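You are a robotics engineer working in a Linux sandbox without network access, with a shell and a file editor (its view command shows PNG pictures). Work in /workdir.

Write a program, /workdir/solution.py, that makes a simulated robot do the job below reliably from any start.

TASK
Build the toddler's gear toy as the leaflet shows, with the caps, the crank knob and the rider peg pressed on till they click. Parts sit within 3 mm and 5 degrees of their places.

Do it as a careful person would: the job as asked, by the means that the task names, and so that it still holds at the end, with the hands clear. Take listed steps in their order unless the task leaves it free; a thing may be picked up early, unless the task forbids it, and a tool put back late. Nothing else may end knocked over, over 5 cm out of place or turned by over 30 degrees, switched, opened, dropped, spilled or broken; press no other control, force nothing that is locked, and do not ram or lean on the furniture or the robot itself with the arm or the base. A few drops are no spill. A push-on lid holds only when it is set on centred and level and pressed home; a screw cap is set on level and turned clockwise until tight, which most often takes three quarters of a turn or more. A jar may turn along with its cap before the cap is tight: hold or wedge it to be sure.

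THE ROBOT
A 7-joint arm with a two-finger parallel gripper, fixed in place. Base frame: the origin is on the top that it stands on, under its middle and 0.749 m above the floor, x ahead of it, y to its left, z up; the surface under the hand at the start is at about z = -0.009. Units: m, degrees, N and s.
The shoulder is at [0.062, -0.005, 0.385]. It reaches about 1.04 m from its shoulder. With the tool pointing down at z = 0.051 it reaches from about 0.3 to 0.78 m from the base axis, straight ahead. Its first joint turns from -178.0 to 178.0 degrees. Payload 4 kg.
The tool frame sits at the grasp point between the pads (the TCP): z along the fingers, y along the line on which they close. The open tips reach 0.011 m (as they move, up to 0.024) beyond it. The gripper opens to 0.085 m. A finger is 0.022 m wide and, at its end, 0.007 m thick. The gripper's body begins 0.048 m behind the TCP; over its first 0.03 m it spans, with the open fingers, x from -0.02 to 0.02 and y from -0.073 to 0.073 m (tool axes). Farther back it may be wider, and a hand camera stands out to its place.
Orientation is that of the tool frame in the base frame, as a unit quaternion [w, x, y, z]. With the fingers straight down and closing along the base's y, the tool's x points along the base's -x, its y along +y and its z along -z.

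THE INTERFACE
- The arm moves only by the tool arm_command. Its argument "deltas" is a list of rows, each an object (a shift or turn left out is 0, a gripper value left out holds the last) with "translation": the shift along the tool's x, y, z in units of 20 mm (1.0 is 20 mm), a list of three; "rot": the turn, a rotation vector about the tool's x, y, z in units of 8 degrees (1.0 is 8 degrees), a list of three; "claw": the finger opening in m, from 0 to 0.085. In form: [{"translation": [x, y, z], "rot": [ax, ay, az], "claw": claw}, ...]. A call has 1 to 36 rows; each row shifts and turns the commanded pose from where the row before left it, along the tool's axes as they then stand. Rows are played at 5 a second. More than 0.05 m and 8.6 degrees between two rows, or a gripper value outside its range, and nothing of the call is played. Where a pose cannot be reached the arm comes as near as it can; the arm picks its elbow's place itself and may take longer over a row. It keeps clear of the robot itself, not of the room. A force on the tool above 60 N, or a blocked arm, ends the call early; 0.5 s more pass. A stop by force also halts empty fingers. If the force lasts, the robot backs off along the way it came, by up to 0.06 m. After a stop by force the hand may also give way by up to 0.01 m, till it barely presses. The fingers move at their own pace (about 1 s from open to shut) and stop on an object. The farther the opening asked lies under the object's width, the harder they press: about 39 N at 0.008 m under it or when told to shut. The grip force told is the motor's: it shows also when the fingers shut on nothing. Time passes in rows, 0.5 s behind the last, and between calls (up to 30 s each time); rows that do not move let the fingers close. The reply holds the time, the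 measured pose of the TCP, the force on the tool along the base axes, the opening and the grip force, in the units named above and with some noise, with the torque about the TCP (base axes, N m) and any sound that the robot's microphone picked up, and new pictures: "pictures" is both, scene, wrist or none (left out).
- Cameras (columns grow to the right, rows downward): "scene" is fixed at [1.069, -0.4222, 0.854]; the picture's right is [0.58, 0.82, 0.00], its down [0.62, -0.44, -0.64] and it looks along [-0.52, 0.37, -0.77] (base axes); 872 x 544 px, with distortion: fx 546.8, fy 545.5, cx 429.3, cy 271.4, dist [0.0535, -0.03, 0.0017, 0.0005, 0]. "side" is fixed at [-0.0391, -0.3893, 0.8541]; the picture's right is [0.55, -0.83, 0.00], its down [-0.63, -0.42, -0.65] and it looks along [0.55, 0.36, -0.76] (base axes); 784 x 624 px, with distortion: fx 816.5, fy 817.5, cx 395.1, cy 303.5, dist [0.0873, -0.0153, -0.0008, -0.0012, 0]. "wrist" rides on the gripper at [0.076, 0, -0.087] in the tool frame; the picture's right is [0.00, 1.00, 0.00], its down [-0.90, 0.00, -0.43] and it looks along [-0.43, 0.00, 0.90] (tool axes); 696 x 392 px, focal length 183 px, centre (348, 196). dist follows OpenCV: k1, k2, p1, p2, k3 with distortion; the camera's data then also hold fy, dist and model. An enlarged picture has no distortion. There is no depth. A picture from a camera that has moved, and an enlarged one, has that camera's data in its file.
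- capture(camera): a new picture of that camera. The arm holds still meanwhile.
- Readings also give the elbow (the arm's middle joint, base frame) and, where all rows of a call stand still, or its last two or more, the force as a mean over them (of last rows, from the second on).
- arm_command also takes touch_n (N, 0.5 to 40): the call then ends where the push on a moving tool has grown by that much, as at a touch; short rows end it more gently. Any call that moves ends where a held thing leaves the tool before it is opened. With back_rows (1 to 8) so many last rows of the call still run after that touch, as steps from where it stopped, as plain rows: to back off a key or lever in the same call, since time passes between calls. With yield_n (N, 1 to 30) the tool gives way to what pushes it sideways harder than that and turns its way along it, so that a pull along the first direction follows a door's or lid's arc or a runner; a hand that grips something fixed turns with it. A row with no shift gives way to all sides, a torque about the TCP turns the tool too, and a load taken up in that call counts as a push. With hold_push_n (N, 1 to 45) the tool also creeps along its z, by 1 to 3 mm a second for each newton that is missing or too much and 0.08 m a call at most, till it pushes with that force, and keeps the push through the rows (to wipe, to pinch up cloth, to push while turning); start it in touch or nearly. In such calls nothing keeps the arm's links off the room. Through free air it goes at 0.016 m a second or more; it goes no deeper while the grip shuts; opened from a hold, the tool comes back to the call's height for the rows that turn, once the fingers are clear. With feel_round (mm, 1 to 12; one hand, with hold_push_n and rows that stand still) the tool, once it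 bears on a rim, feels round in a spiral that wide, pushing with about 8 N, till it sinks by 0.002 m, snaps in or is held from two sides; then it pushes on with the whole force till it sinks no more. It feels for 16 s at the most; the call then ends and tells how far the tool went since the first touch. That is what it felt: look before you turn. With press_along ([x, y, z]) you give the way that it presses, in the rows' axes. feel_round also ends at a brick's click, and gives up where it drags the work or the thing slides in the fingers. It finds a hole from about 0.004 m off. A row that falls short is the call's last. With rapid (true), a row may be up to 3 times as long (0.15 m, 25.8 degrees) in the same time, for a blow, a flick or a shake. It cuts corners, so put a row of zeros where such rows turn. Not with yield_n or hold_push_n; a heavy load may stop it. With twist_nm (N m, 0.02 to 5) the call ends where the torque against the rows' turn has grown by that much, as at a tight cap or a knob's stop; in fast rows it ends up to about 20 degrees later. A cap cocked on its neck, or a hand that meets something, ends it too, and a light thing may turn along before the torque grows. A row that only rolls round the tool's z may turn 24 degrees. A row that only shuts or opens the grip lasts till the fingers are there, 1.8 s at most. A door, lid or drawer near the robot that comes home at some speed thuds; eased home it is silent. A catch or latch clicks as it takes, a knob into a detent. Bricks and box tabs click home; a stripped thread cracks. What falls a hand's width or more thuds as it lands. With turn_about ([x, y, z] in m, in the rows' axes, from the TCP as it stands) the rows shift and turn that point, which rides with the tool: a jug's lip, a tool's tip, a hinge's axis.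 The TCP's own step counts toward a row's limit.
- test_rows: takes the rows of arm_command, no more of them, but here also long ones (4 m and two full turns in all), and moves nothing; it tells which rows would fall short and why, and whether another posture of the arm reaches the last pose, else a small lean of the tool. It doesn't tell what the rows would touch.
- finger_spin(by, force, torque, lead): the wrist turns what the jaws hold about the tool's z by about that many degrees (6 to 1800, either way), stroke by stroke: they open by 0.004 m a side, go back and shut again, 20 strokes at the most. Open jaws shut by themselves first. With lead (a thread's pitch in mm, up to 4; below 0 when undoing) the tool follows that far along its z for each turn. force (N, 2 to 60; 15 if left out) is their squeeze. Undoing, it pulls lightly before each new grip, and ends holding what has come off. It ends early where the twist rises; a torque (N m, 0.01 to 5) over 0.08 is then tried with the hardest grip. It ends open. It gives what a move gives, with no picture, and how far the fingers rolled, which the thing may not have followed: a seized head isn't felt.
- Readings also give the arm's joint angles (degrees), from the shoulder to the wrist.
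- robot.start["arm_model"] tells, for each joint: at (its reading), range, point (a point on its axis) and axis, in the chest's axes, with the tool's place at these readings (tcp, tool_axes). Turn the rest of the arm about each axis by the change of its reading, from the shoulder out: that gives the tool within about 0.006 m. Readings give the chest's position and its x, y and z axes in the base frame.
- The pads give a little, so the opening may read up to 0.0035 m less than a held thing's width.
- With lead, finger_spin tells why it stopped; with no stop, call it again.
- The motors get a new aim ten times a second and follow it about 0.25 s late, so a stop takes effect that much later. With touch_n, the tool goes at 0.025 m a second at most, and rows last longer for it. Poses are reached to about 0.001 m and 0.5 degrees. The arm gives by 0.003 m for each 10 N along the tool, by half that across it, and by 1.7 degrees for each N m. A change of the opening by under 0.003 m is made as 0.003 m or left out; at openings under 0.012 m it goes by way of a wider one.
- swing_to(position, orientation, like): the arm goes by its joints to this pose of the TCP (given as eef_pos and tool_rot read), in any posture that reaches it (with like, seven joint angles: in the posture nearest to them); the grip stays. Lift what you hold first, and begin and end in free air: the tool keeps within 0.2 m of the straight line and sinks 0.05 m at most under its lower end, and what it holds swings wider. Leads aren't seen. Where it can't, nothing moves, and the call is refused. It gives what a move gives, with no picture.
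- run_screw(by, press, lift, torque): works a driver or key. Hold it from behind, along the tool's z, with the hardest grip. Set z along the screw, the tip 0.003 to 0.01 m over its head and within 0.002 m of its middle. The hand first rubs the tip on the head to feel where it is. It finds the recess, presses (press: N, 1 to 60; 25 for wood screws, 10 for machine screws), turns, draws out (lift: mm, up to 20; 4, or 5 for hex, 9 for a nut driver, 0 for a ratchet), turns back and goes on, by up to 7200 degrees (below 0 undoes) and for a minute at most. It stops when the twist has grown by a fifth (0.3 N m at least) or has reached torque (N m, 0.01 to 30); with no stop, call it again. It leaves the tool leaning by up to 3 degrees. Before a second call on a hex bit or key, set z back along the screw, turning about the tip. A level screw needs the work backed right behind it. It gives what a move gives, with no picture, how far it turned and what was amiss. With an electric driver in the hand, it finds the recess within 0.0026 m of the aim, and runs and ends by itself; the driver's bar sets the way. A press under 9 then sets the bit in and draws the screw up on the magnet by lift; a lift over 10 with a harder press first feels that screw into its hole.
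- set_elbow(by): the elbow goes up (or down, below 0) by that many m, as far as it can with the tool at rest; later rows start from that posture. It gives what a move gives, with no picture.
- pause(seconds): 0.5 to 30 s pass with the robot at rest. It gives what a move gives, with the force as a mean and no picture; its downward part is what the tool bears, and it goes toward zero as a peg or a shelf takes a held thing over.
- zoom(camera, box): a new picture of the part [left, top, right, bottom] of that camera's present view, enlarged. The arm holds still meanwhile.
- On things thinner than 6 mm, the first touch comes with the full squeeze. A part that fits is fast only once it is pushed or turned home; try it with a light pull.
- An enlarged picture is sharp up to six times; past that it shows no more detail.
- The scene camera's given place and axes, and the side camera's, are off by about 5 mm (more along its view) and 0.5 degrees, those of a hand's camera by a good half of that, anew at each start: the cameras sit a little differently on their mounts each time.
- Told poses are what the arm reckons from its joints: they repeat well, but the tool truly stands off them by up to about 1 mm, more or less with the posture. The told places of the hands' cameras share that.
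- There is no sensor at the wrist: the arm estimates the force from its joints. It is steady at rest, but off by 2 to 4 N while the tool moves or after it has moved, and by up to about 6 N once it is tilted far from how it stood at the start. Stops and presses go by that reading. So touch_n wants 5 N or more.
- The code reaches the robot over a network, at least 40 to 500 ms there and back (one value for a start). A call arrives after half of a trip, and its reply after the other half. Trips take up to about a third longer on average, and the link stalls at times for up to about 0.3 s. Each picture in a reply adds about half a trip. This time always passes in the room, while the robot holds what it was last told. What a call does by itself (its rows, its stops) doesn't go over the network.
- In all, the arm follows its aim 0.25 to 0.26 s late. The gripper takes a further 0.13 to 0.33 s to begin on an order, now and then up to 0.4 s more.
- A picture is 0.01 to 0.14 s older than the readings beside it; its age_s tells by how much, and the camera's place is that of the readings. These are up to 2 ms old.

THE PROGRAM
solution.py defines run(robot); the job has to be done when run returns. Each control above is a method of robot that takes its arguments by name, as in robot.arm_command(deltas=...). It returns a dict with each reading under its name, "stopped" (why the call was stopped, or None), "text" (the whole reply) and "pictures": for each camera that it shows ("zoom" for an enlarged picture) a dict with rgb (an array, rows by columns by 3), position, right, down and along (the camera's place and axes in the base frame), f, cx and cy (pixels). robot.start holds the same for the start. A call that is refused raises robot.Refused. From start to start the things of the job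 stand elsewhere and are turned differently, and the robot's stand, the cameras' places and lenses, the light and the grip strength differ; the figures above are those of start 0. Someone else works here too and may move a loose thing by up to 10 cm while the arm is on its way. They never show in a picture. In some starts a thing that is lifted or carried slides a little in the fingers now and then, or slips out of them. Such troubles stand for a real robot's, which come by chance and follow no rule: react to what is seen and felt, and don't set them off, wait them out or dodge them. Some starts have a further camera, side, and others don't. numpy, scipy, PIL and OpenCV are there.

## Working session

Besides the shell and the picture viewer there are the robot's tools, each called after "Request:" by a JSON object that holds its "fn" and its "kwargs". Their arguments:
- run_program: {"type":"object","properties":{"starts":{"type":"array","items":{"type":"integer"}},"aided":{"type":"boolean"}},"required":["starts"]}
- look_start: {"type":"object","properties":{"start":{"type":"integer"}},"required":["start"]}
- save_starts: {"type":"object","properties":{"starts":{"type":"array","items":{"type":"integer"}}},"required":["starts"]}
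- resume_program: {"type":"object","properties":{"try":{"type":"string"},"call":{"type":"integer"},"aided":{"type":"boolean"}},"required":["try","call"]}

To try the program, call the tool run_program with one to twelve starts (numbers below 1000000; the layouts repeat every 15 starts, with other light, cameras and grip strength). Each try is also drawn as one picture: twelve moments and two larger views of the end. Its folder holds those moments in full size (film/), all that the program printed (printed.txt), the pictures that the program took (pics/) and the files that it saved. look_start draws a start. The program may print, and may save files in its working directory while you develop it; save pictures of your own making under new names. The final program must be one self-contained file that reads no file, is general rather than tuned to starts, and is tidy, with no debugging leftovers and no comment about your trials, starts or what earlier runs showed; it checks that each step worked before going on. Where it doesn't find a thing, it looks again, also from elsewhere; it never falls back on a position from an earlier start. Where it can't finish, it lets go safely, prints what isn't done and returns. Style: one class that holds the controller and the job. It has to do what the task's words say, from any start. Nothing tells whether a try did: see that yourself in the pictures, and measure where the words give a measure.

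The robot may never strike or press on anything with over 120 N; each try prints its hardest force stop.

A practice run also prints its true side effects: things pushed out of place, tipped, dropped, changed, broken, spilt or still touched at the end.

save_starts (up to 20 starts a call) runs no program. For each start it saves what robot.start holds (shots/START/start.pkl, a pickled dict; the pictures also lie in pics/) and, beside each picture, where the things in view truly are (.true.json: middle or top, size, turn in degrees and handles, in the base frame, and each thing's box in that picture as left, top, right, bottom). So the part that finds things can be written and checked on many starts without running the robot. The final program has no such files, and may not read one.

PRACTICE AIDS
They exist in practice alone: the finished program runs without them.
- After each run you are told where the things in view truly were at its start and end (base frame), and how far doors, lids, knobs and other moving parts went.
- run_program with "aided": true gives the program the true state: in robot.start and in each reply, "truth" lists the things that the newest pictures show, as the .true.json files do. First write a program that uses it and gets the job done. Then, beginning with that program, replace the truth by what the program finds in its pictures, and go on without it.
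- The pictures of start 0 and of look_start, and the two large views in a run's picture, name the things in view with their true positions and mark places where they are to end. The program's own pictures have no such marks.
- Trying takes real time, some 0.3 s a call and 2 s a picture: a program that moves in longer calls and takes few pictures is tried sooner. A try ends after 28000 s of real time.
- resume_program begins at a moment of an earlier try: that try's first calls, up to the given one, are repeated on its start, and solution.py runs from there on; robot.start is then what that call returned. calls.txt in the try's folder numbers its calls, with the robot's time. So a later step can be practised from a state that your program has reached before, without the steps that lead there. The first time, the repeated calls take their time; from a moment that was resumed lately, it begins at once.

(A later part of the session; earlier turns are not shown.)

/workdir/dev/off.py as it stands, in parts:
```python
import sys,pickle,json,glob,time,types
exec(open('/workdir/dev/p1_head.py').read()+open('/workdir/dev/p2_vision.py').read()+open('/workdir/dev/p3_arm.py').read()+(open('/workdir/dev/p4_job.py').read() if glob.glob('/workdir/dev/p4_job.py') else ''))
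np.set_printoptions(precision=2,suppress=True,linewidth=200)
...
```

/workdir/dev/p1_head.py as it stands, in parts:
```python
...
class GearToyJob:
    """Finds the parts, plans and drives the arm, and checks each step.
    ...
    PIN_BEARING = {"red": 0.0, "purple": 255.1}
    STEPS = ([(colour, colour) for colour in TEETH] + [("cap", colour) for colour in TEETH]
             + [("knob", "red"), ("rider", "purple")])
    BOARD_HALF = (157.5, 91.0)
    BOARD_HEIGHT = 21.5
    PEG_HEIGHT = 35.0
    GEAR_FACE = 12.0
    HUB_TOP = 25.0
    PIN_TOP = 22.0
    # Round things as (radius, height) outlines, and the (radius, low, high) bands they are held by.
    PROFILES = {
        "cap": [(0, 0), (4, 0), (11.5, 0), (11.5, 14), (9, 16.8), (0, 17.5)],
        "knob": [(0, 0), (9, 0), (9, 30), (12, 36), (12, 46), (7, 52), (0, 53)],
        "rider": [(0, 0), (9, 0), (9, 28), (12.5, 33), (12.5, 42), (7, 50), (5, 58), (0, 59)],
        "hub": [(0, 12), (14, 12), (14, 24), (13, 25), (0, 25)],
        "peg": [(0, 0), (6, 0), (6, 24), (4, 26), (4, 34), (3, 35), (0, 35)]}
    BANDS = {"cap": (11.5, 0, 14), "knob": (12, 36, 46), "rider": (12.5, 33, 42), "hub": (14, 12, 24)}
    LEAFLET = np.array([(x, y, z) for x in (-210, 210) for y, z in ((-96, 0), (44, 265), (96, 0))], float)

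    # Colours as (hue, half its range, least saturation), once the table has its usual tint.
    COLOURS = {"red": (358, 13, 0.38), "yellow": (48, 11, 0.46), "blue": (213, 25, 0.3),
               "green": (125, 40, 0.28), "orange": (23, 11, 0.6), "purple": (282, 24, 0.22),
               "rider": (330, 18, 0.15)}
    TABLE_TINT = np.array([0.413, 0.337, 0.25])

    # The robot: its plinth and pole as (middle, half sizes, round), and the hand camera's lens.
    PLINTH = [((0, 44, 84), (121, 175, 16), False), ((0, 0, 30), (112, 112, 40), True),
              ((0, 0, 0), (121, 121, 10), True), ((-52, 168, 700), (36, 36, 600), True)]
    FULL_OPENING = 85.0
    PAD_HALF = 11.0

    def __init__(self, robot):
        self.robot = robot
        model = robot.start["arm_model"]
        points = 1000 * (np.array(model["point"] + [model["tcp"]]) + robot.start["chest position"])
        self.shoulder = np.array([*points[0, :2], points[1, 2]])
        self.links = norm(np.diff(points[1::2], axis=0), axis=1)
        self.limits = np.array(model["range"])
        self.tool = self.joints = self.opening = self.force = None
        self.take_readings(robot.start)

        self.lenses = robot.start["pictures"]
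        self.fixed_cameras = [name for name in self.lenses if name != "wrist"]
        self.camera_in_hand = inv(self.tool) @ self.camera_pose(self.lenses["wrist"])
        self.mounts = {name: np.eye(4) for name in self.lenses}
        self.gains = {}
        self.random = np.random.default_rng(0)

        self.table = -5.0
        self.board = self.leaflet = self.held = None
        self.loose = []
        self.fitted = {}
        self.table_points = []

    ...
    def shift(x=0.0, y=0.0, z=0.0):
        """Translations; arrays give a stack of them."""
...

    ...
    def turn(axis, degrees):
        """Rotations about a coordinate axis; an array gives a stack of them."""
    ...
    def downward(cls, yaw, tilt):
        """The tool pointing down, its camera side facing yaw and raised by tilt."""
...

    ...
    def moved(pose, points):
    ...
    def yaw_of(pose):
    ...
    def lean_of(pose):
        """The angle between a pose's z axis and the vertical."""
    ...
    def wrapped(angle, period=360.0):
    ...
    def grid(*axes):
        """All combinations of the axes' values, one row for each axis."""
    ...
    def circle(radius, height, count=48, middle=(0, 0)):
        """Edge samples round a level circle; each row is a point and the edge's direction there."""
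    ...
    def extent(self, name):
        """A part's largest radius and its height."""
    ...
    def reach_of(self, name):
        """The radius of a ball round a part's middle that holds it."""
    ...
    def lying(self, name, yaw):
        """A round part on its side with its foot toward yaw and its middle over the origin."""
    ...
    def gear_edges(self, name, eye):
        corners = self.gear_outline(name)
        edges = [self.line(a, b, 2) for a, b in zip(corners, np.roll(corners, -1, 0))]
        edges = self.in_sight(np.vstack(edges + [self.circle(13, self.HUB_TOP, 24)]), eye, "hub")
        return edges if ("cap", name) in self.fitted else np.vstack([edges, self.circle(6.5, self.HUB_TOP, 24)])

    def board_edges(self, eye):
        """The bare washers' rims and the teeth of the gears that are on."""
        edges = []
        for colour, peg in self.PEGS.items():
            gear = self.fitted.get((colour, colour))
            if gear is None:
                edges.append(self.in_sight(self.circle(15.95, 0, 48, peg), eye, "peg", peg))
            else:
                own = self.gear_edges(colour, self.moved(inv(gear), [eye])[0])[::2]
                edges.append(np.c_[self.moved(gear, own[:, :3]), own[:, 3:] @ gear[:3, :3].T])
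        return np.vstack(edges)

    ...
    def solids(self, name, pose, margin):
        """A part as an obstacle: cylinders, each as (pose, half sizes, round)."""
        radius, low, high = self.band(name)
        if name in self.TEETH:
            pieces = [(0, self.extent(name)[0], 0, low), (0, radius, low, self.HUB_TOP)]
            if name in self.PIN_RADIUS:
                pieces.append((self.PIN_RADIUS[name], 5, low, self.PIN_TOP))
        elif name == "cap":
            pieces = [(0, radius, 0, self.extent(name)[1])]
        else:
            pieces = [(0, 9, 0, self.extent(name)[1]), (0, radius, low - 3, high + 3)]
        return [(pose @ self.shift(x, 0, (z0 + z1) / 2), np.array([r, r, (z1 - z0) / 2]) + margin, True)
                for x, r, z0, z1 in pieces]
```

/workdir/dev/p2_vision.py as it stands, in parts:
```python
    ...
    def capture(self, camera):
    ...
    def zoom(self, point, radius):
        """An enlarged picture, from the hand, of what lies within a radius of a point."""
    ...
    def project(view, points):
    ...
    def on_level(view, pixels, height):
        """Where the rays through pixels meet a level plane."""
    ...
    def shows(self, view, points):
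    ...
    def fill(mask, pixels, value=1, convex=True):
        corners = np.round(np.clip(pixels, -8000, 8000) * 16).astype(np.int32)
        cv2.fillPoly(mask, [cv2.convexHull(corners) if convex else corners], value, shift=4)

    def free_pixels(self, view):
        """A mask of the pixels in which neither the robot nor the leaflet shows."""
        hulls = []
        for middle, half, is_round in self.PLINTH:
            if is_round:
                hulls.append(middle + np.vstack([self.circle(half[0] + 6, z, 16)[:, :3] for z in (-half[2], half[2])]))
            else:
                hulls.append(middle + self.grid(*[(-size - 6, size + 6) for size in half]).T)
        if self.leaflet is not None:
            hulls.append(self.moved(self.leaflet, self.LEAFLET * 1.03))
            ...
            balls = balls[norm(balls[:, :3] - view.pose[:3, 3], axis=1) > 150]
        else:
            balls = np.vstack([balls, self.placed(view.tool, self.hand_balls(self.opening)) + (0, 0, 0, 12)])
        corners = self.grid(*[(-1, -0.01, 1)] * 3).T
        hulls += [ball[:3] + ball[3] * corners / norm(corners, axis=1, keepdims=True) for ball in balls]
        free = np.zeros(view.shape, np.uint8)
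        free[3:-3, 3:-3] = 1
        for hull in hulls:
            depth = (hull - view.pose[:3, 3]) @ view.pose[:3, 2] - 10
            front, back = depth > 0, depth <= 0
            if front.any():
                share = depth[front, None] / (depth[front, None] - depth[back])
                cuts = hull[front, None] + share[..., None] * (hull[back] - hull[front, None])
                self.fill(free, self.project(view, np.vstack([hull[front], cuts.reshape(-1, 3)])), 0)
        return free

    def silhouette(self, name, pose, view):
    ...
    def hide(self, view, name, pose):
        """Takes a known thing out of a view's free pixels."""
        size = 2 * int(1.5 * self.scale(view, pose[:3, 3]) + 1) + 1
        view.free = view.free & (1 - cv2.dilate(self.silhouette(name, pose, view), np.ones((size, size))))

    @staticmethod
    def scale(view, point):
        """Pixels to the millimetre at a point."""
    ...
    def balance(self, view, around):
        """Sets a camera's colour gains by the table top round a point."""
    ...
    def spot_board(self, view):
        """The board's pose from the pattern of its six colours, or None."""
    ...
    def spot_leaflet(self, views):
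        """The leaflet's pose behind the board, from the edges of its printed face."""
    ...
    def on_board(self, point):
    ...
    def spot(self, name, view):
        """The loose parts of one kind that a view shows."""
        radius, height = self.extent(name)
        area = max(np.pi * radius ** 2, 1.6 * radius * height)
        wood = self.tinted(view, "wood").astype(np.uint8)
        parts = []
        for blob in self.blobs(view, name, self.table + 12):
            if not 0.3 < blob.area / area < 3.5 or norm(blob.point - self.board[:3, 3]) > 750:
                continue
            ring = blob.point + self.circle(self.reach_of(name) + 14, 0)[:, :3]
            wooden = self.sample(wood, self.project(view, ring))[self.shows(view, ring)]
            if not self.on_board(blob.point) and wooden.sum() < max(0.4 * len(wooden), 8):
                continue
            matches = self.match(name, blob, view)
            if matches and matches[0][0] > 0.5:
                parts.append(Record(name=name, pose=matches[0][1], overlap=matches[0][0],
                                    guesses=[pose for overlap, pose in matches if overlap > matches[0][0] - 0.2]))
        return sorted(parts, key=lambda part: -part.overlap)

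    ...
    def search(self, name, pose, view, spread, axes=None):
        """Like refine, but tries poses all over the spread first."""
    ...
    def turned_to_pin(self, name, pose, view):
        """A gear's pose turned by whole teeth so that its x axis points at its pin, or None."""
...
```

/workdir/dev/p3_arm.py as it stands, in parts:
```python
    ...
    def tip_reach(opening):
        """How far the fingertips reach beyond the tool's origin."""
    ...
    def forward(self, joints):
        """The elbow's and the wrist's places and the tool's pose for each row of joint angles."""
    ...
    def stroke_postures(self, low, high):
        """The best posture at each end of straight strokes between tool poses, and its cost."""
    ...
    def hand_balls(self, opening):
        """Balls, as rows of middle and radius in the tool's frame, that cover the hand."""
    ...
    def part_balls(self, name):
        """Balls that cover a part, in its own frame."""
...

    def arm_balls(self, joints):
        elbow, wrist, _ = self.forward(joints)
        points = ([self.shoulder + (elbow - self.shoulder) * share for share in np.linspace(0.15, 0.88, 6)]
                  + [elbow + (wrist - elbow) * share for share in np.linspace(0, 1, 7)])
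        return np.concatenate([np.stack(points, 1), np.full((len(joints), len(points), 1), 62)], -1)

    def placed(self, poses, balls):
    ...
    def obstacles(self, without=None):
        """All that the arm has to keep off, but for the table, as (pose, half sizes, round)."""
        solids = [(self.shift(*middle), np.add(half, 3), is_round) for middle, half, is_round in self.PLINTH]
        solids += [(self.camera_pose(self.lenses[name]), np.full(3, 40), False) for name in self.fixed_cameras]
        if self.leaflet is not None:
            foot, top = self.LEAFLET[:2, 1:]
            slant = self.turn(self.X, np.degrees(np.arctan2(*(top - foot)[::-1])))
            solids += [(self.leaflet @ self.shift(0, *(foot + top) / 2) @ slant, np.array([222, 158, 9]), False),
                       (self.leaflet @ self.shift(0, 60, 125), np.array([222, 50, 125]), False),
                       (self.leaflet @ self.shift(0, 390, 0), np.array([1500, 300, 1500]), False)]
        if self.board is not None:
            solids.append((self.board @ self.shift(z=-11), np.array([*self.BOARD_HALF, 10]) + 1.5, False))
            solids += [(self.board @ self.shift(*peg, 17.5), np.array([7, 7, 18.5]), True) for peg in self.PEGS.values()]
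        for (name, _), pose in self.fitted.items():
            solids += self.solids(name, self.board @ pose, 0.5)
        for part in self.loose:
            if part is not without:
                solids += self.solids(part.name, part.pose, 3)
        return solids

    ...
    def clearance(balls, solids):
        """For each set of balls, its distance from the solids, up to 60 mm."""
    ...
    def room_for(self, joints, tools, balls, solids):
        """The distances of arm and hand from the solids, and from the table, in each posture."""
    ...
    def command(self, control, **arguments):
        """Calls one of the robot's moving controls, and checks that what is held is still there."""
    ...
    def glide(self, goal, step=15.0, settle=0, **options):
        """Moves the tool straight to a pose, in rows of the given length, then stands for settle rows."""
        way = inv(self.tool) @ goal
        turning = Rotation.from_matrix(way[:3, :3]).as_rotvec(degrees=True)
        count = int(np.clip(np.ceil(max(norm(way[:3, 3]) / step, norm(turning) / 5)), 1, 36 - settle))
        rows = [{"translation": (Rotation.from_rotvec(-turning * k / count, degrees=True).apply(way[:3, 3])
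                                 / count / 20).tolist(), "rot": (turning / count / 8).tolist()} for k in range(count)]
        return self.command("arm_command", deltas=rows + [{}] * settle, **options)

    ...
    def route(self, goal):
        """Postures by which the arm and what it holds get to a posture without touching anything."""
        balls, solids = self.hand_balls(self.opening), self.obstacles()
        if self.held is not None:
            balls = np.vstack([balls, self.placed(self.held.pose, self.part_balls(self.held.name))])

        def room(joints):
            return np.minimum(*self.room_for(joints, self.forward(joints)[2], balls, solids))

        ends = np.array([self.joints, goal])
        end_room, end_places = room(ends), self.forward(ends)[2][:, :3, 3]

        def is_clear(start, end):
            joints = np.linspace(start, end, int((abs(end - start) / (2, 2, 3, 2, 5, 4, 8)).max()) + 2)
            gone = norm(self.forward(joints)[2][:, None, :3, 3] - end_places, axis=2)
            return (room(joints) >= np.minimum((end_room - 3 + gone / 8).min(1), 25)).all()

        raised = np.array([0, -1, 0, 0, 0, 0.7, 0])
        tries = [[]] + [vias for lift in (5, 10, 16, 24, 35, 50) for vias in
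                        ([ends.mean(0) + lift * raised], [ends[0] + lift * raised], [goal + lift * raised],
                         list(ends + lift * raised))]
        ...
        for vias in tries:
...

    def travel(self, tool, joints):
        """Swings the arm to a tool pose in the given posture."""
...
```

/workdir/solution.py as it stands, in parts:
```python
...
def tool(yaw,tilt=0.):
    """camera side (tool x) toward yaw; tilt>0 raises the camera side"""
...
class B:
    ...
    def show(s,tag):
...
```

View /workdir/tmp/m.png

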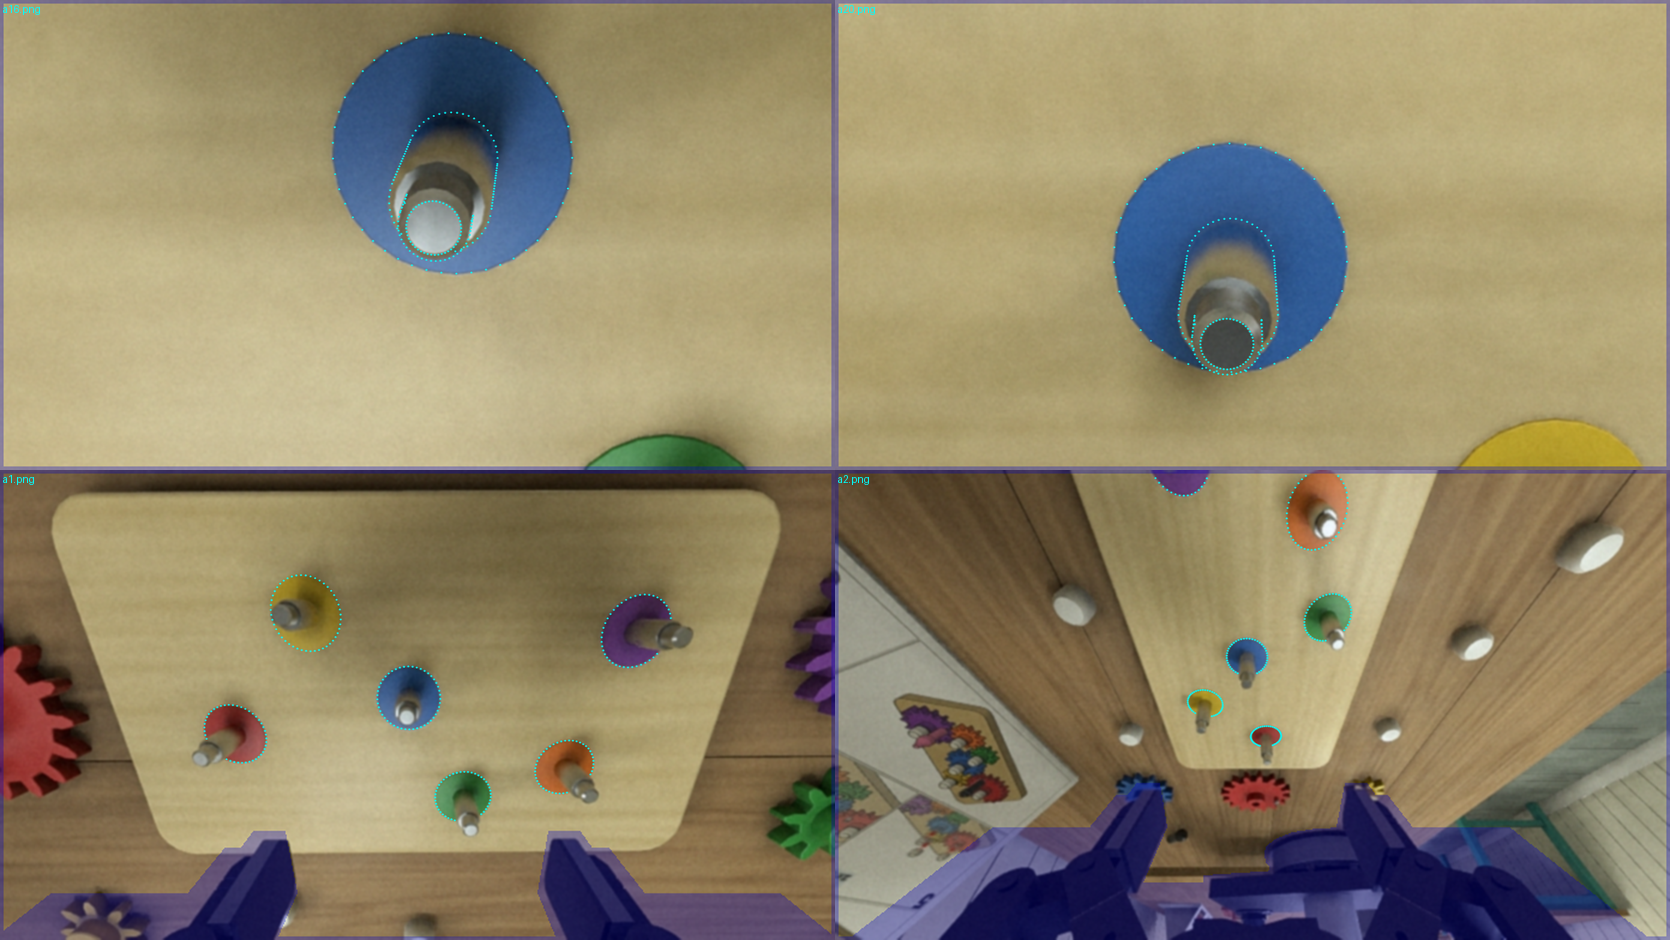

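```bash
cd /workdir/dev && python3 - <<'E'
import re
s=open('p1_head.py').read()
s=s.replace('''        return edges if ("cap", name) in self.fitted else np.vstack([edges, self.circle(6.5, self.HUB_TOP, 24)])
''','''        if name in self.PIN_RADIUS:
            edges = np.vstack([edges, self.circle(3, self.PIN_TOP, 12, (self.PIN_RADIUS[name], 0))])
        return edges if (name, name) in self.fitted else np.vstack([edges, self.circle(6.5, self.HUB_TOP, 12)])
''')
s=s.replace('''        """The bare washers' rims and the teeth of the gears that are on."""
        edges = []
        for colour, peg in self.PEGS.items():
''','''        """The rims of the bare washers and pegs, and the teeth of the gears that are on."""
        edges = []
        for colour, peg in self.PEGS.items():
            if ("cap", colour) not in self.fitted:
                edges.append(self.circle(3, self.PEG_HEIGHT, 16, peg))
''')
s=s.replace('''        self.loose = []
''','''        self.loose = []
        self.ruled_out = []
''')
open('p1_head.py','w').write(s)
s=open('p3_arm.py').read()
s=s.replace('''        balls, solids = self.hand_balls(self.opening), self.obstacles()
        if self.held is not None:
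            balls = np.vstack([balls, self.placed(self.held.pose, self.part_balls(self.held.name))])
''','''        balls, solids = self.carried_balls(), self.obstacles()
''')
s=s.replace('''    def arm_balls(self, joints):''','''    def carried_balls(self):
        balls = self.hand_balls(self.opening)
        if self.held is None:
            return balls
        return np.vstack([balls, self.placed(self.held.pose, self.part_balls(self.held.name))])

    def arm_balls(self, joints):''')
open('p3_arm.py','w').write(s)
E
cat > p4_job.py <<'E'
    # ---------------------------------------------------------------- looking round

    def label(self, name):
        return f"{name} gear" if name in self.TEETH else name

    def look_at(self, point, distance=110.0, ahead=35.0, attitude=None):
        """Brings the hand camera to where it sees a point, as nearly in the given attitude as it can."""
        yaws, tilts, distances = self.grid(np.arange(0, 360, 15), np.arange(-60, 61, 10), (distance, distance + 50))
        tools = self.shift(*point) @ self.downward(yaws, tilts) @ self.shift(-ahead, 0, -distances)
        joints, _, costs = self.stroke_postures(tools, tools)
        sight = (tools @ self.camera_in_hand)[:, :3, 3] - point
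        if attitude is None:
            costs += np.degrees(np.arccos(sight[:, 2] / norm(sight, axis=1))) / 20 + abs(joints[:, 6]) / 150
        else:
            costs += np.degrees(Rotation.from_matrix(tools[:, :3, :3] @ attitude[:3, :3].T).magnitude()) / 12
        rays = np.r_[point, 0] + np.c_[sight, np.zeros(len(sight))][:, None] * np.linspace(0.3, 1, 12)[:, None]
        solids = self.obstacles()
        room = np.minimum(*self.room_for(joints, tools, self.carried_balls(), solids))
        costs += (distances - distance) / 50 - np.minimum(room, 35) / 10 - np.minimum(self.clearance(rays, solids), 25) / 4
        costs[room < 15] = np.inf
        if not np.isfinite(costs).any():
            raise RuntimeError("the hand can't get to a place to look from")
        self.travel(tools[costs.argmin()], joints[costs.argmin()])

    def park(self, aside=0.0):
        """Raises the arm high over the table."""
        joints = np.array([np.clip(self.joints[0] + aside, -60, 60), 8, 0, 92, 0, 80, np.clip(self.joints[6], -160, 160)])
        self.travel(self.forward(joints[None])[2][0], joints)

    def survey(self):
        """Finds the board and the leaflet roughly, in the fixed cameras' pictures."""
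        for aside in (0, -25, 50, -25):
            views = [self.capture(camera) for camera in self.fixed_cameras]
            for view in views:
                self.balance(view, self.on_level(view, view.centre, self.table))
            boards = [(view, board) for view in views for board in [self.spot_board(view)] if board is not None]
            if boards:
                view, self.board = boards[0]
                self.leaflet = self.spot_leaflet([view])
                return views
            self.park(aside)
        raise RuntimeError("the board is nowhere to be seen")

    def get_ready(self):
        """Measures the board, and by it the table's height and how the cameras sit."""
        fixed_views, views = self.survey(), []
        bearing = np.degrees(np.arctan2(*(self.board[:2, 3] - self.shoulder[:2])[::-1]))
        side = np.sign(self.joints[6]) or 1
        for yaw, tilt in ((130, 0), (70, 35), (0, -10), (-80, 30)):
            self.look_at(self.board[:3, 3], 130, 50, self.downward(bearing + side * yaw, tilt))
            if not views:
                wide = self.capture("wrist")
                self.balance(wide, self.board[:3, 3] - (0, 0, self.BOARD_HEIGHT))
                board = self.spot_board(wide)
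                if board is None:
                    raise RuntimeError("the hand camera doesn't show the board")
                self.board = board
            views.append(self.zoom(self.board[:3, 3], 125))
            board, support = self.refine("board", self.board, views, (6, 6, 6, 0.05, 0.05, 2), 6, calibrate=len(views) > 1)
            if support < 0.8:
                raise RuntimeError("the board isn't where it was seen")
            self.board, self.table = board, board[2, 3] - self.BOARD_HEIGHT
        for view in fixed_views:
            seen = self.spot_board(view)
            if seen is not None and norm(self.board[:3, 3] - seen[:3, 3]) < 45:
                view.pose = self.shift(*self.board[:3, 3] - seen[:3, 3]) @ view.pose
                self.mounts[view.camera] = inv(view.told) @ view.pose
        self.leaflet = self.spot_leaflet(fixed_views)
        self.notice(fixed_views)
        corners = self.moved(self.board, self.grid(*[(-half, half) for half in self.BOARD_HALF], [0]).T)
        self.table_points = [np.zeros(3), *corners, *self.moved(self.leaflet, self.LEAFLET)]
        self.table_points += [part.pose[:3, 3] for name in self.COLOURS for part in self.candidates(name)[:1]]

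    def candidates(self, name):
        return sorted((part for part in self.loose if part.name == name), key=lambda part: -part.overlap)

    def notice(self, views):
        """Brings the list of loose parts up to date with what the views show."""
        names = {name for name, colour in self.STEPS if (name, colour) not in self.fitted}
        seen = []
        for view in views:
            self.fill(view.free, self.outline(view, self.moved(self.leaflet, self.LEAFLET * 1.03)), 0)
            for peg in self.PEGS.values():
                self.hide(view, "peg", self.board @ self.shift(*peg))
                self.hide(view, "washer", self.board @ self.shift(*peg))
            for (name, _), pose in self.fitted.items():
                self.hide(view, name, self.board @ pose)
            seen += [part for name in sorted(names) for part in self.spot(name, view)]

        def among(part, others, within):
            return any(other.name == part.name and within > norm(
                self.middle(part.name, part.pose) - self.middle(other.name, other.pose)) for other in others)

        def in_plain_sight(part):
            points = self.middle(part.name, part.pose) + self.circle(self.reach_of(part.name), 0, 12)[:, :3]
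            return any(self.shows(view, points).all() and self.is_near(view, points[0]) for view in views)

        parts = []
        for part in sorted(seen, key=lambda part: -part.overlap):
            if not among(part, parts, 22) and not among(part, self.ruled_out, 15):
                parts.append(part)
        self.loose = parts + [part for part in self.loose if not among(part, parts, 30) and not in_plain_sight(part)]

    def glance(self):
        self.notice([self.capture(camera) for camera in self.fixed_cameras])

    def measure(self, part):
        """Measures a loose part in an enlarged picture; tells whether it is what it seemed to be."""
        name, middle = part.name, self.middle(part.name, part.pose)
        view = self.zoom(middle, self.reach_of(name) + 22)
        near = [other for other in self.spot(name, view) if norm(self.middle(name, other.pose) - middle) < 25]
        guesses = (near + [part])[0].guesses
        pose, support = max((self.refine(name, guess, [view], (3, 3, 0.2, 0.1, 0.1, 8)) for guess in guesses),
                            key=lambda fit: fit[1])
        if support < 0.7:
            pose, support = max((self.search(name, guess, view, (6, 6, 8, 12, 12, 12)) for guess in guesses),
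                                key=lambda fit: fit[1])
        pose = self.turned_to_pin(name, pose, view)
        if support < 0.7 or pose is None:
            return False
        part.pose, part.views = pose, [view]
        return True

    def lookouts(self):
        """Looks over the table from one place after another."""
        yield
        self.glance()
        yield
        self.park()
        self.glance()
        yield
        places = self.grid((200, 480, 760), (0, -280, 280), [self.table]).T
        for place in [self.board[:3, 3], *places]:
            try:
                self.look_at(place, 200)
            except RuntimeError:
                continue
            self.notice([self.capture("wrist")])
            yield

    def find(self, name):
        """A loose part of a kind, measured from close by."""
        self.ruled_out = []
        for _ in self.lookouts():
            for _ in range(6):
                if not self.candidates(name):
                    break
                part = min(self.candidates(name), key=lambda part: norm(part.pose[:3, 3] - self.tool[:3, 3]) / 2000 - part.overlap)
                place = self.middle(name, part.pose)
                try:
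                    self.look_at(place)
                except RuntimeError:
                    self.loose.remove(part)
                    continue
                self.notice([self.capture("wrist")])
                near = [other for other in self.candidates(name) if norm(self.middle(name, other.pose) - place) < 45]
                part = (near + [part])[0]
                self.loose = [other for other in self.loose if other is not part]
                if self.measure(part):
                    self.loose.append(part)
                    self.table_points.append(part.pose[:3, 3])
                    return part
                self.ruled_out.append(part)
        raise RuntimeError(f"the {self.label(name)} is nowhere to be seen")

    # ---------------------------------------------------------------- planning grips

    def seat(self, name, colour):
        """Where a part belongs, in the base frame."""
        peg = self.board @ self.shift(*self.PEGS[colour])
        if name == "cap":
            return peg @ self.shift(z=self.CAP_SEAT)
        if name not in self.TEETH:
            return self.board @ self.fitted[colour, colour] @ self.shift(self.PIN_RADIUS[colour], 0, self.GEAR_FACE)
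        yaw, train = self.PIN_BEARING.get(name, 0.0), list(self.TEETH)
        if name != train[0]:
            driver = train[train.index(name) - 1]
            bearing = np.degrees(np.arctan2(*np.subtract(self.PEGS[name], self.PEGS[driver])[::-1]))
            phase = (bearing - self.yaw_of(self.fitted[driver, driver])) * self.TEETH[driver] / 360
            pitch = 360 / self.TEETH[name]
            yaw += self.wrapped(bearing + 180 - (0.5 - phase) * pitch - yaw, pitch)
        return peg @ self.turn(self.Z, yaw)

    def spins(self, name):
        """The turns about its axis that leave a part looking the same."""
        count = 1 if name in self.PIN_RADIUS else self.TEETH.get(name, 24)
        return self.turn(self.Z, np.arange(count) * 360 / count)

    def grips(self, part, skew=0.0):
        """The ways of gripping a loose part, cheapest first; skew turns the jaws off square."""
        name, (radius, low, high) = part.name, self.band(part.name)
        opening = 2 * radius + 14 + 0.7 * abs(skew)
        level = np.degrees(np.arctan2(part.pose[2, 1], part.pose[2, 0]))
        yaws, tilts = self.grid(level + np.arange(0, 360, 10), np.arange(-180, 180, 7.5))
        corner = self.PAD_HALF * (abs(np.cos(np.radians(tilts))) + abs(np.sin(np.radians(tilts))))
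        height = np.maximum((low + high) / 2, self.GEAR_FACE * (name in self.TEETH) + 3 + corner)
        aside = -np.sign(tilts) * np.maximum(corner + 3 - radius, 0) * (self.lean_of(part.pose) > 60)
        pads = part.pose @ self.turn(self.Z, yaws) @ self.shift(aside, 0, height) @ self.downward(0, tilts)
        pads[:, :3, :3] = self.turn(self.Z, skew)[:3, :3] @ pads[:, :3, :3]
        lowest = pads[:, 2, 3] - abs(pads[:, 2, :3]) @ (self.PAD_HALF, opening / 2 + 7, self.PAD_HALF)
        floor = self.table + self.BOARD_HEIGHT * self.on_board(part.pose[:3, 3])
        pads[:, 2, 3] += np.maximum(floor + 3 - lowest, 0)
        band = self.moved(inv(pads) @ part.pose, [(0, 0, z + 0.5) for z in range(low, high)])
        gripped = ((abs(band[..., 0]) < self.PAD_HALF) & (band[..., 2] < self.PAD_HALF)).sum(1)
        slant, roll = 180 - self.lean_of(pads), np.degrees(np.arcsin(abs(pads[:, 2, 1]).clip(0, 1)))
        usable = (slant < 66) & (gripped >= 4) & (roll < 35)
        tools = pads[usable] @ self.shift(z=self.PAD_HALF - self.tip_reach(2 * radius))
        solids = self.obstacles(without=part)
        own = self.solids(name, part.pose, 0)
        joints, costs = self.stroke_costs(tools, self.PICK_HOVER, ((opening, solids + own), (2 * radius, solids + own[2:])))
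        costs += (slant / 25 + roll / 5 + np.maximum(8 - gripped, 0) / 4)[usable]
        return [Record(tool=tools[k], joints=joints[k], cost=costs[k], opening=opening)
                for k in np.argsort(costs) if np.isfinite(costs[k])]

    def stroke_costs(self, tools, hover, checks):
        """The upper postures and the costs of coming straight down to tool poses.

        checks holds pairs of an opening and the solids that the hand has to miss with it.
        """
        below, above, costs = self.stroke_postures(tools, self.shift(z=hover) @ tools)
        for opening, solids in checks:
            for share in (0, 0.35, 1):
                open_to = np.isfinite(costs)
                if open_to.any():
                    room, height = self.room_for((below + share * (above - below))[open_to],
                                                 self.shift(z=share * hover) @ tools[open_to], self.hand_balls(opening), solids)
                    costs[open_to] += np.where((room > 1) & (height > 1.5), np.clip(1 - room / 8, 0, 1) / 2, np.inf)
        return above, costs

    def placing(self, name, in_hand, goals, without=None):
        """The cheapest of the goal poses for a part that sits in the hand in a given way, or None."""
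        tools, width = goals @ inv(in_hand), 2 * self.band(name)[0]
        slant = 180 - self.lean_of(tools)
        if slant.min() > 66:
            return None
        solids = self.obstacles(without)
        joints, costs = self.stroke_costs(tools, self.SEAT_HOVER, ((width + self.RELEASE, solids), (width, solids)))
        costs += slant / 25
        best = costs.argmin()
        return Record(goal=goals[best], joints=joints[best], cost=costs[best]) if np.isfinite(costs[best]) else None

    def plan(self, part, grips, goals):
        """The cheapest grip by which a part can be brought to one of the goal poses, or None."""
        best, least = None, np.inf
        for count, grip in enumerate(grips[:150]):
            if grip.cost > least or best is not None and count > 40:
                break
            placing = self.placing(part.name, inv(grip.tool) @ part.pose, goals, part)
            if placing is not None and grip.cost + placing.cost < least:
                best, least = grip, grip.cost + placing.cost
        return best

    def free_spots(self, name, near, without=None):
        """A few places on the table, in easy reach, with room for a part and the hand."""
        places = self.grid(np.arange(100, 760, 20), np.arange(-600, 601, 20), [self.table]).T
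        hull = cv2.convexHull(np.array(self.table_points, np.float32)[:, :2].copy())
        inside = np.array([cv2.pointPolygonTest(hull, (x, y), True) for x, y, _ in places])
        balls = np.c_[places + (0, 0, 8), np.full(len(places), self.reach_of(name))]
        room = self.clearance(balls[:, None], self.obstacles(without))
        span = norm(places[:, :2] - self.shoulder[:2], axis=1)
        costs = (norm(places[:, :2] - near[:2], axis=1) / 300 + np.maximum(abs(span - 450) - 120, 0) / 30
                 - room / 15 + np.maximum(self.extent(name)[0] - inside, 0) / 15)
        costs[(room < 12) | (inside < 0)] = np.inf
        spots = []
        while len(spots) < 4 and np.isfinite(costs).any():
            spots.append(places[costs.argmin()])
            costs[norm(places - spots[-1], axis=1) < 70] = np.inf
        if not spots:
            raise RuntimeError(f"there is no free place to put the {self.label(name)} down")
        return self.shift(*np.transpose(spots))

    def table_goals(self, name, pose, rest, without=None):
        """Poses at free places near a pose, in which a part rests in a given way."""
        spots = self.free_spots(name, pose[:3, 3], without)
        return (spots[:, None] @ self.turn(self.Z, np.arange(0, 360, 30)) @ rest).reshape(-1, 4, 4)

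    def choose(self, part, colour, most_slant):
        """A grip for a part, and how to rest it on the table first; None for that if it can go straight on."""
        name, grips = part.name, self.grips(part)
        square = [grip for grip in grips if 180 - self.lean_of(inv(part.pose) @ grip.tool) < most_slant]
        grip = self.plan(part, square, self.seat(name, colour) @ self.spins(name))
        if grip is not None:
            return grip, None
        options = [(grips, np.eye(4))]
        if name not in self.TEETH:
            level = np.degrees(np.arctan2(part.pose[2, 1], part.pose[2, 0]))
            on_side = self.lying(name, 0) @ self.turn(self.Z, -level)
            if self.lean_of(part.pose) > 135:
                options += [(grips, on_side @ spin) for spin in self.spins(name)[::2]]
            else:
                options += [(self.grips(part, skew), on_side) for skew in (0, 15, -15, 30, -30, 45, -45)]
        for grips, rest in options:
            grip = self.plan(part, grips, self.table_goals(name, part.pose, rest, part))
            if grip is not None:
                return grip, rest
        raise RuntimeError(f"the hand can't get at the {self.label(name)}")

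    # ---------------------------------------------------------------- handling parts

    def still_there(self, part):
        """Checks in a new picture that a part hasn't moved, and measures it more closely."""
        view = self.zoom(self.middle(part.name, part.pose), self.reach_of(part.name) + 8)
        pose, support = self.refine(part.name, part.pose, [view], (2, 2, 0.2, 0.1, 0.1, 2))
        if support < 0.6 or norm(pose[:3, 3] - part.pose[:3, 3]) > 4:
            raise RuntimeError(f"the {self.label(part.name)} has moved")
        part.views.append(view)
        part.pose = self.refine(part.name, pose, part.views[-2:], (2, 2, 1, 0.1, 0.1, 2), 1.0)[0]

    def pick(self, part, grip):
        name, in_hand = part.name, inv(grip.tool) @ part.pose
        self.grip(grip.opening)
        self.travel(self.shift(z=self.PICK_HOVER) @ grip.tool, grip.joints)
        self.still_there(part)
        if self.glide(part.pose @ inv(in_hand), 5, touch_n=8)["stopped"]:
            raise RuntimeError(f"the fingers met something on their way to the {self.label(name)}")
        self.still_there(part)
        self.grip(0)
        if abs(self.opening - 2 * self.band(name)[0]) > 4:
            self.grip(grip.opening)
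            raise RuntimeError(f"the fingers didn't get the {self.label(name)}")
        self.loose = [other for other in self.loose if other is not part]
        self.held = Record(name=name, pose=inv(self.tool) @ part.pose)
        self.glide(self.shift(z=self.PICK_HOVER) @ self.tool, 10)

    def measure_held(self):
        """Measures how the part sits in the fingers; gives how far it has slid."""
        name, expected = self.held.name, self.tool @ self.held.pose
        view = self.zoom(self.middle(name, expected), self.reach_of(name) + 8)
        pose, support = self.refine(name, expected, [view], (0.4, 0.5, 0.15, 0.5, 1, 1), 1.5, self.tool)
        if support < 0.8 or norm(pose[:3, 3] - expected[:3, 3]) > 1:
            found = self.search(name, expected, view, (4, 0.5, 4, 1.5, 10, 4), self.tool)
            pose, support = found if found[1] > support - 0.03 else (pose, support)
        if support < 0.5:
            raise RuntimeError(f"the {self.label(name)} sits oddly in the fingers")
        self.held.pose = inv(self.tool) @ pose
        return norm(pose[:3, 3] - expected[:3, 3])

    def hover_over(self, goals):
        """Brings the held part over the best of the goal poses, and gives that."""
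        placing = self.placing(self.held.name, self.held.pose, goals)
        if placing is None:
            raise RuntimeError(f"the {self.label(self.held.name)} can't be put there as it is held")
        self.travel(self.shift(z=self.SEAT_HOVER) @ placing.goal @ inv(self.held.pose), placing.joints)
        return placing.goal

    def carry(self, goal, height, step, **options):
        """Moves the held part straight to a height over a goal pose."""
        return self.glide(self.shift(z=height) @ goal @ inv(self.held.pose), step, **options)

    def release(self):
        """Lets the part go and lifts the hand off it; gives the part's pose."""
        pose, self.held = self.tool @ self.held.pose, None
        self.grip(self.opening + self.RELEASE)
        self.glide(self.shift(z=self.SEAT_HOVER) @ self.tool, 10)
        return pose

    def set_down(self, rest):
        name = self.held.name
        goal = self.hover_over(self.table_goals(name, self.tool, rest))
        self.measure_held()
        self.carry(goal, 12, 8)
        self.carry(goal, -0.5, 3, touch_n=6)
        pose = self.release()
        self.loose.append(Record(name=name, pose=pose, overlap=1.5, guesses=[pose]))

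    def measure_board(self, colour):
        """Measures the board and its gears round a peg."""
        view = self.zoom(self.moved(self.board, [(*self.PEGS[colour], 12)])[0], 85)
        if self.held is not None:
            self.hide(view, self.held.name, self.tool @ self.held.pose)
        for (name, _), pose in self.fitted.items():
            if name not in self.TEETH:
                self.hide(view, name, self.board @ pose)
        board, support = self.refine("board", self.board, [view], (2, 2, 0.3, 0.03, 0.03, 0.5))
        if support < 0.55:
            raise RuntimeError("the board isn't where it was")
        self.board = board
        for gear in self.TEETH:
            if (gear, gear) in self.fitted:
                pose, support = self.refine(gear, board @ self.fitted[gear, gear], [view], (0.3, 0.3, 0.01, 0.01, 0.01, 4))
                if support > 0.7:
                    self.fitted[gear, gear] = inv(board) @ pose

    def put_on(self, colour):
        name = self.held.name
        if name in self.TEETH:
            placing = self.placing(name, self.held.pose, self.seat(name, colour) @ self.spins(name))
            attitude = None if placing is None else placing.goal @ inv(self.held.pose)
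            self.look_at(self.seat(name, colour)[:3, 3], 100, self.extent(name)[0] + 15, attitude)
            self.measure_board(colour)
        goal = self.hover_over(self.seat(name, colour) @ self.spins(name))
        spin = inv(self.seat(name, colour)) @ goal
        self.measure_held()
        if name not in self.TEETH:
            self.measure_board(colour)
        goal = self.seat(name, colour) @ spin
        if name in self.TEETH:
            self.thread(goal)
        else:
            self.press(goal)
        self.release()
        view = self.zoom(self.middle(name, goal), self.reach_of(name) + 8)
        pose, support = self.refine(name, goal, [view], (0.5, 0.5, 2, 1, 1, 3))
        if support < 0.6 or norm(pose[:3, 3] - goal[:3, 3]) > 2 or self.lean_of(pose) > 3:
            raise RuntimeError(f"the {self.label(name)} doesn't sit right")
        self.fitted[name, colour] = inv(self.board) @ pose

    def thread(self, goal):
        self.carry(goal, 39, 3)
        self.carry(goal, 0.3, 4, touch_n=7)

    def press(self, goal):
        self.carry(goal, 18, 8)
        self.carry(goal, 13, 3)
        self.carry(goal, 0, 2, touch_n=6)
        down = -self.tool[2, :3]
        self.command("arm_command", deltas=[{}] * 10, hold_push_n=45, press_along=down.tolist())

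    def fit_part(self, name, colour):
        for most_slant in (self.MOST_SLANT[name in self.TEETH], 50, 66, 66):
            if self.held is None:
                part = self.find(name)
                grip, rest = self.choose(part, colour, most_slant)
                self.pick(part, grip)
                if rest is not None:
                    self.set_down(rest)
                    continue
            self.put_on(colour)
            return
        raise RuntimeError(f"the {self.label(name)} can't be gripped so that it goes on")

    def back_off(self):
        if self.tool[2, 3] < self.table + 110:
            self.glide(self.shift(z=45) @ self.tool, 10)

    def persist(self, action, *arguments):
        """Tries an action until it works, eight times at the most."""
        for _ in range(7):
            try:
                return action(*arguments)
            except RuntimeError as trouble:
                print(f"Trying again: {trouble}.")
                self.back_off()
        return action(*arguments)

    def build(self):
        try:
            self.persist(self.get_ready)
            for name, colour in self.STEPS:
                self.persist(self.fit_part, name, colour)
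        except RuntimeError as trouble:
            print(f"Giving up: {trouble}.")
        self.park()


def run(robot):
    GearToyJob(robot).build()
E
python3 - <<'E'
s=open('/workdir/dev/p1_head.py').read()
s=s.replace('''    PIN_TOP = 22.0
''','''    PIN_TOP = 22.0
    CAP_SEAT = 26.0
''')
s=s.replace('''        "peg": [''','''        "washer": [(0, -1), (16, -1), (16, 0), (0, 0)],
        "peg": [''')
s=s.replace('''    FULL_OPENING = 85.0
    PAD_HALF = 11.0
''','''    PAD_HALF = 11.0
    PICK_HOVER = 50.0
    SEAT_HOVER = 46.0
    RELEASE = 8.0
    MOST_SLANT = (25, 50)
''')
open('/workdir/dev/p1_head.py','w').write(s)
s=open('/workdir/dev/p2_vision.py').read()
s=s.replace('''        if self.leaflet is not None:
            hulls.append(self.moved(self.leaflet, self.LEAFLET * 1.03))
''','').replace("in which neither the robot nor the leaflet shows","in which the robot doesn't show")
s=s.replace('''            depth = (hull - view.pose[:3, 3]) @ view.pose[:3, 2] - 10
            front, back = depth > 0, depth <= 0
            if front.any():
                share = depth[front, None] / (depth[front, None] - depth[back])
                cuts = hull[front, None] + share[..., None] * (hull[back] - hull[front, None])
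                self.fill(free, self.project(view, np.vstack([hull[front], cuts.reshape(-1, 3)])), 0)
''','''            self.fill(free, self.outline(view, hull), 0)
''')
s=s.replace('''    def free_pixels(self''','''    def outline(self, view, hull):
        """The pixels of a convex body's corners, once what lies behind the camera is cut off."""
        depth = (hull - view.pose[:3, 3]) @ view.pose[:3, 2] - 10
        front, back = depth > 0, depth <= 0
        share = depth[front, None] / (depth[front, None] - depth[back])
        cuts = hull[front, None] + share[..., None] * (hull[back] - hull[front, None])
        return self.project(view, np.vstack([hull[front], cuts.reshape(-1, 3)]))

    def free_pixels(self''')
s=s.replace('''        cv2.fillPoly(mask, [cv2.convexHull(corners) if convex else corners], value, shift=4)''','''        if len(corners):
            cv2.fillPoly(mask, [cv2.convexHull(corners) if convex else corners], value, shift=4)''')
s=s.replace('''        size = 2 * int(1.5 * self.scale(view, pose[:3, 3]) + 1) + 1
        view.free = view.free & (1 - cv2.dilate(self.silhouette(name, pose, view), np.ones((size, size))))
''','''        if (pose[:3, 3] - view.pose[:3, 3]) @ view.pose[:3, 2] > 60:
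            size = 2 * int(1.5 * self.scale(view, pose[:3, 3]) + 1) + 1
            view.free = view.free & (1 - cv2.dilate(self.silhouette(name, pose, view), np.ones((size, size))))

    @staticmethod
    def is_near(view, point):
        """Whether a view looks down on a point steeply enough to tell what lies there."""
        sight = view.pose[:3, 3] - point
        return sight[2] > 0.55 * norm(sight)
''')
s=s.replace('''            if not 0.3 < blob.area / area < 3.5 or norm(blob.point - self.board[:3, 3]) > 750:
                continue
''','''            if not (0.3 < blob.area / area < 3.5 and norm(blob.point - self.board[:3, 3]) < 750
                    and self.is_near(view, blob.point)):
                continue
''')
open('/workdir/dev/p2_vision.py','w').write(s)
E
cat > dbg.py <<'E'


import time as _time, sys as _sys, pickle as _pickle, traceback as _tb
np.set_printoptions(precision=2, suppress=True, linewidth=200)
_STD = ('time','eef_pos','tool_rot','wrist_force','moment','opening','grip_force','joint angles','elbow','chest position','chest axes','truth','mean force')
class Debug(GearToyJob):
    def __init__(s, robot):
        s.f = open('log.txt', 'w'); s.n = 0; s.t = 0; s.depth = 0; s.calls = 0
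        super().__init__(robot)
    def log(s, *a):
        print(f'[{s.calls} {s.t:.0f}]', *a, file=s.f); s.f.flush()
    def ps(s, p):
        return f'{p[:3,3]} yaw {s.yaw_of(p):.1f} lean {s.lean_of(p):.1f}'
    def view_of(s, picture, camera):
        s.calls += 1
        return super().view_of(picture, camera)
    def take_readings(s, r):
        super().take_readings(r); s.t = r['time']; s.calls += r is not s.robot.start
        extra = [l for l in r['text'].split('\n') if l.split(':')[0] not in _STD and l and r is not s.robot.start]
        who = [f.name for f in _tb.extract_stack()[:-1] if f.name not in ('command', 'carry')][-3:]
        s.log('   ', '/'.join(who), s.tool[:3,3], f'sl {180-s.lean_of(s.tool):.0f} F', s.force, f'o {s.opening:.1f} g {r["grip_force"]}', s.joints.round().astype(int) if 'travel' in who else '', r.get('stopped') or '', extra or '')
    def draw(s, name, pose, v, tag):
        im = v.rgb.copy(); im[v.free == 0] = im[v.free == 0] * .8 + (0, 0, 40); im = np.ascontiguousarray(im.clip(0, 255).astype(np.uint8))
        try:
            for p in s.project(v, s.moved(pose, s.edges(name, pose, v)[:, :3])): cv2.circle(im, tuple(int(x) for x in np.round(p * 16)), 14, (0, 255, 255), -1, cv2.LINE_AA, 4)
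        except Exception as e: pass
        cv2.putText(im, tag, (60, 14), 0, .5, (255, 255, 0)); s.n += 1
        cv2.imwrite(f'o{s.n:03d}.jpg', im[..., ::-1], [1, 85])
    def refine(s, name, pose, views, spread, *a, **k):
        p, sup = super().refine(name, pose, views, spread, *a, **k)
        who = '/'.join([f.name for f in _tb.extract_stack()[:-1] if f.name[0] != '<'][-2:])
        quiet = 'measure_board' in who and name != 'board'
        if not quiet: s.draw(name, p, views[-1], f'{who} {name} {sup:.2f}')
        if not quiet or sup: s.log(f'  o{s.n:03d}', who, name, f'sup {sup:.2f}', s.ps(p), 'd', p[:3,3] - pose[:3,3], Rotation.from_matrix(p[:3,:3] @ pose[:3,:3].T).as_rotvec(degrees=True))
        return p, sup
    def notice(s, views):
        t = _time.time(); super().notice(views)
        s.log('notice', [v.camera for v in views], f'{_time.time()-t:.1f}s', '; '.join(f'{p.name} {p.pose[0,3]:.0f},{p.pose[1,3]:.0f} {p.overlap:.2f}' for p in sorted(s.loose, key=lambda p: p.name)))
    def choose(s, part, *a):
        t = _time.time(); g, rest = super().choose(part, *a)
        s.log('choose', part.name, s.ps(part.pose), 'tool', s.ps(g.tool), f'cost {g.cost:.1f}', 'direct' if rest is None else f'stage lean {s.lean_of(rest):.0f}', f'{_time.time()-t:.1f}s')
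        return g, rest
    def fit_part(s, name, colour):
        s.log('=====', name, colour)
        _pickle.dump({k: v for k, v in s.__dict__.items() if k in ('mounts', 'gains', 'table', 'board', 'leaflet', 'held', 'fitted', 'table_points')} | {'loose': [Record(name=p.name, pose=p.pose, overlap=p.overlap, guesses=p.guesses) for p in s.loose]}, open(f'state{s.calls}.pkl', 'wb'))
        try: return super().fit_part(name, colour)
        except RuntimeError as e:
            s.log('!!!!!', e); raise
    def get_ready(s):
        super().get_ready(); s.log('ready', s.ps(s.board), 'mount', s.mounts['wrist'][:3,3], 'leaflet', s.ps(s.leaflet))


def run(robot):
    job = Debug(robot)
    job.build()
    print('END', len(job.fitted), 'of 14, t', job.t, 'calls', job.calls)
E
cat > mk.sh <<'E'
#!/bin/bash
cd /workdir/dev; cat p1_head.py p2_vision.py p3_arm.py p4_job.py "$@" > ../solution.py; python3 -m py_compile ../solution.py && wc -l ../solution.py
E
chmod +x mk.sh
cat > x1.py <<'E'
Debug.STEPS = GearToyJob.STEPS
def _build(s):
    s.persist(s.get_ready)
    for st in s.STEPS[:2]+s.STEPS[6:8]: s.persist(s.fit_part,*st)
def _persist(s,action,*a):
    for _ in range(2):
        try: return action(*a)
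        except RuntimeError as e:
            print('trouble',e); s.back_off()
Debug.build=_build; Debug.persist=_persist
E
./mk.sh dbg.py x1.py
```

```text
1365 ../solution.py
```

Request:
{"fn": "run_program", "kwargs": {"starts": [0], "aided": true}}

```text
start 0: the program ran to its end; ended at 161 s after 113 calls; force stops 0; side effects: none; picture: runs/006_start0/film.png
truly, at the start (base frame, m): gear board middle [0.533, 0.035, 0.019], turned -13.0 degrees; toy gear middle [0.298, 0.085, 0.003], turned -109.0 degrees; toy gear middle [0.27, -0.074, 0.003], turned 121.0 degrees; toy gear middle [0.342, 0.244, 0.003], turned 17.0 degrees; toy gear middle [0.77, -0.096, 0.003], turned 5.0 degrees; toy gear middle [0.936, -0.027, 0.003], turned 66.0 degrees; toy gear middle [0.778, 0.016, 0.003], turned -15.0 degrees; peg cap middle [0.493, -0.137, 0.0], turned 161.0 degrees; peg cap middle [0.589, 0.154, 0.0], turned 35.0 degrees; peg cap middle [0.402, -0.087, 0.0], turned 126.0 degrees; peg cap middle [0.459, 0.193, 0.0], turned 51.0 degrees; peg cap middle [0.546, -0.183, 0.0], turned -156.0 degrees; peg cap middle [0.781, 0.149, 0.0], turned -46.0 degrees; crank knob middle [0.176, 0.271, 0.002], turned 122.0 degrees; rider peg middle [0.835, -0.222, 0.003], turned -42.0 degrees
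truly, at the end (base frame, m): gear board middle [0.533, 0.034, 0.019], turned -13.0 degrees; toy gear middle [0.435, 0.043, 0.025], turned -13.0 degrees; toy gear middle [0.492, 0.089, 0.025], turned 123.0 degrees; toy gear middle [0.342, 0.244, 0.003], turned 17.0 degrees; toy gear middle [0.77, -0.096, 0.003], turned 5.0 degrees; toy gear middle [0.936, -0.027, 0.003], turned 66.0 degrees; toy gear middle [0.778, 0.016, 0.003], turned -15.0 degrees; peg cap middle [0.493, -0.137, 0.0], turned 161.0 degrees; peg cap middle [0.589, 0.154, 0.0], turned 35.0 degrees; peg cap middle [0.492, 0.089, 0.048], turned 125.0 degrees; peg cap middle [0.436, 0.043, 0.048], turned 39.0 degrees; peg cap middle [0.546, -0.183, 0.0], turned -156.0 degrees; peg cap middle [0.781, 0.149, 0.0], turned -46.0 degrees; rider peg middle [0.835, -0.222, 0.003], turned -42.0 degrees; leaflet middle [0.613, 0.377, 0.124], turned -10.0 degrees
END 4 of 14, t 161.3 calls 113
```

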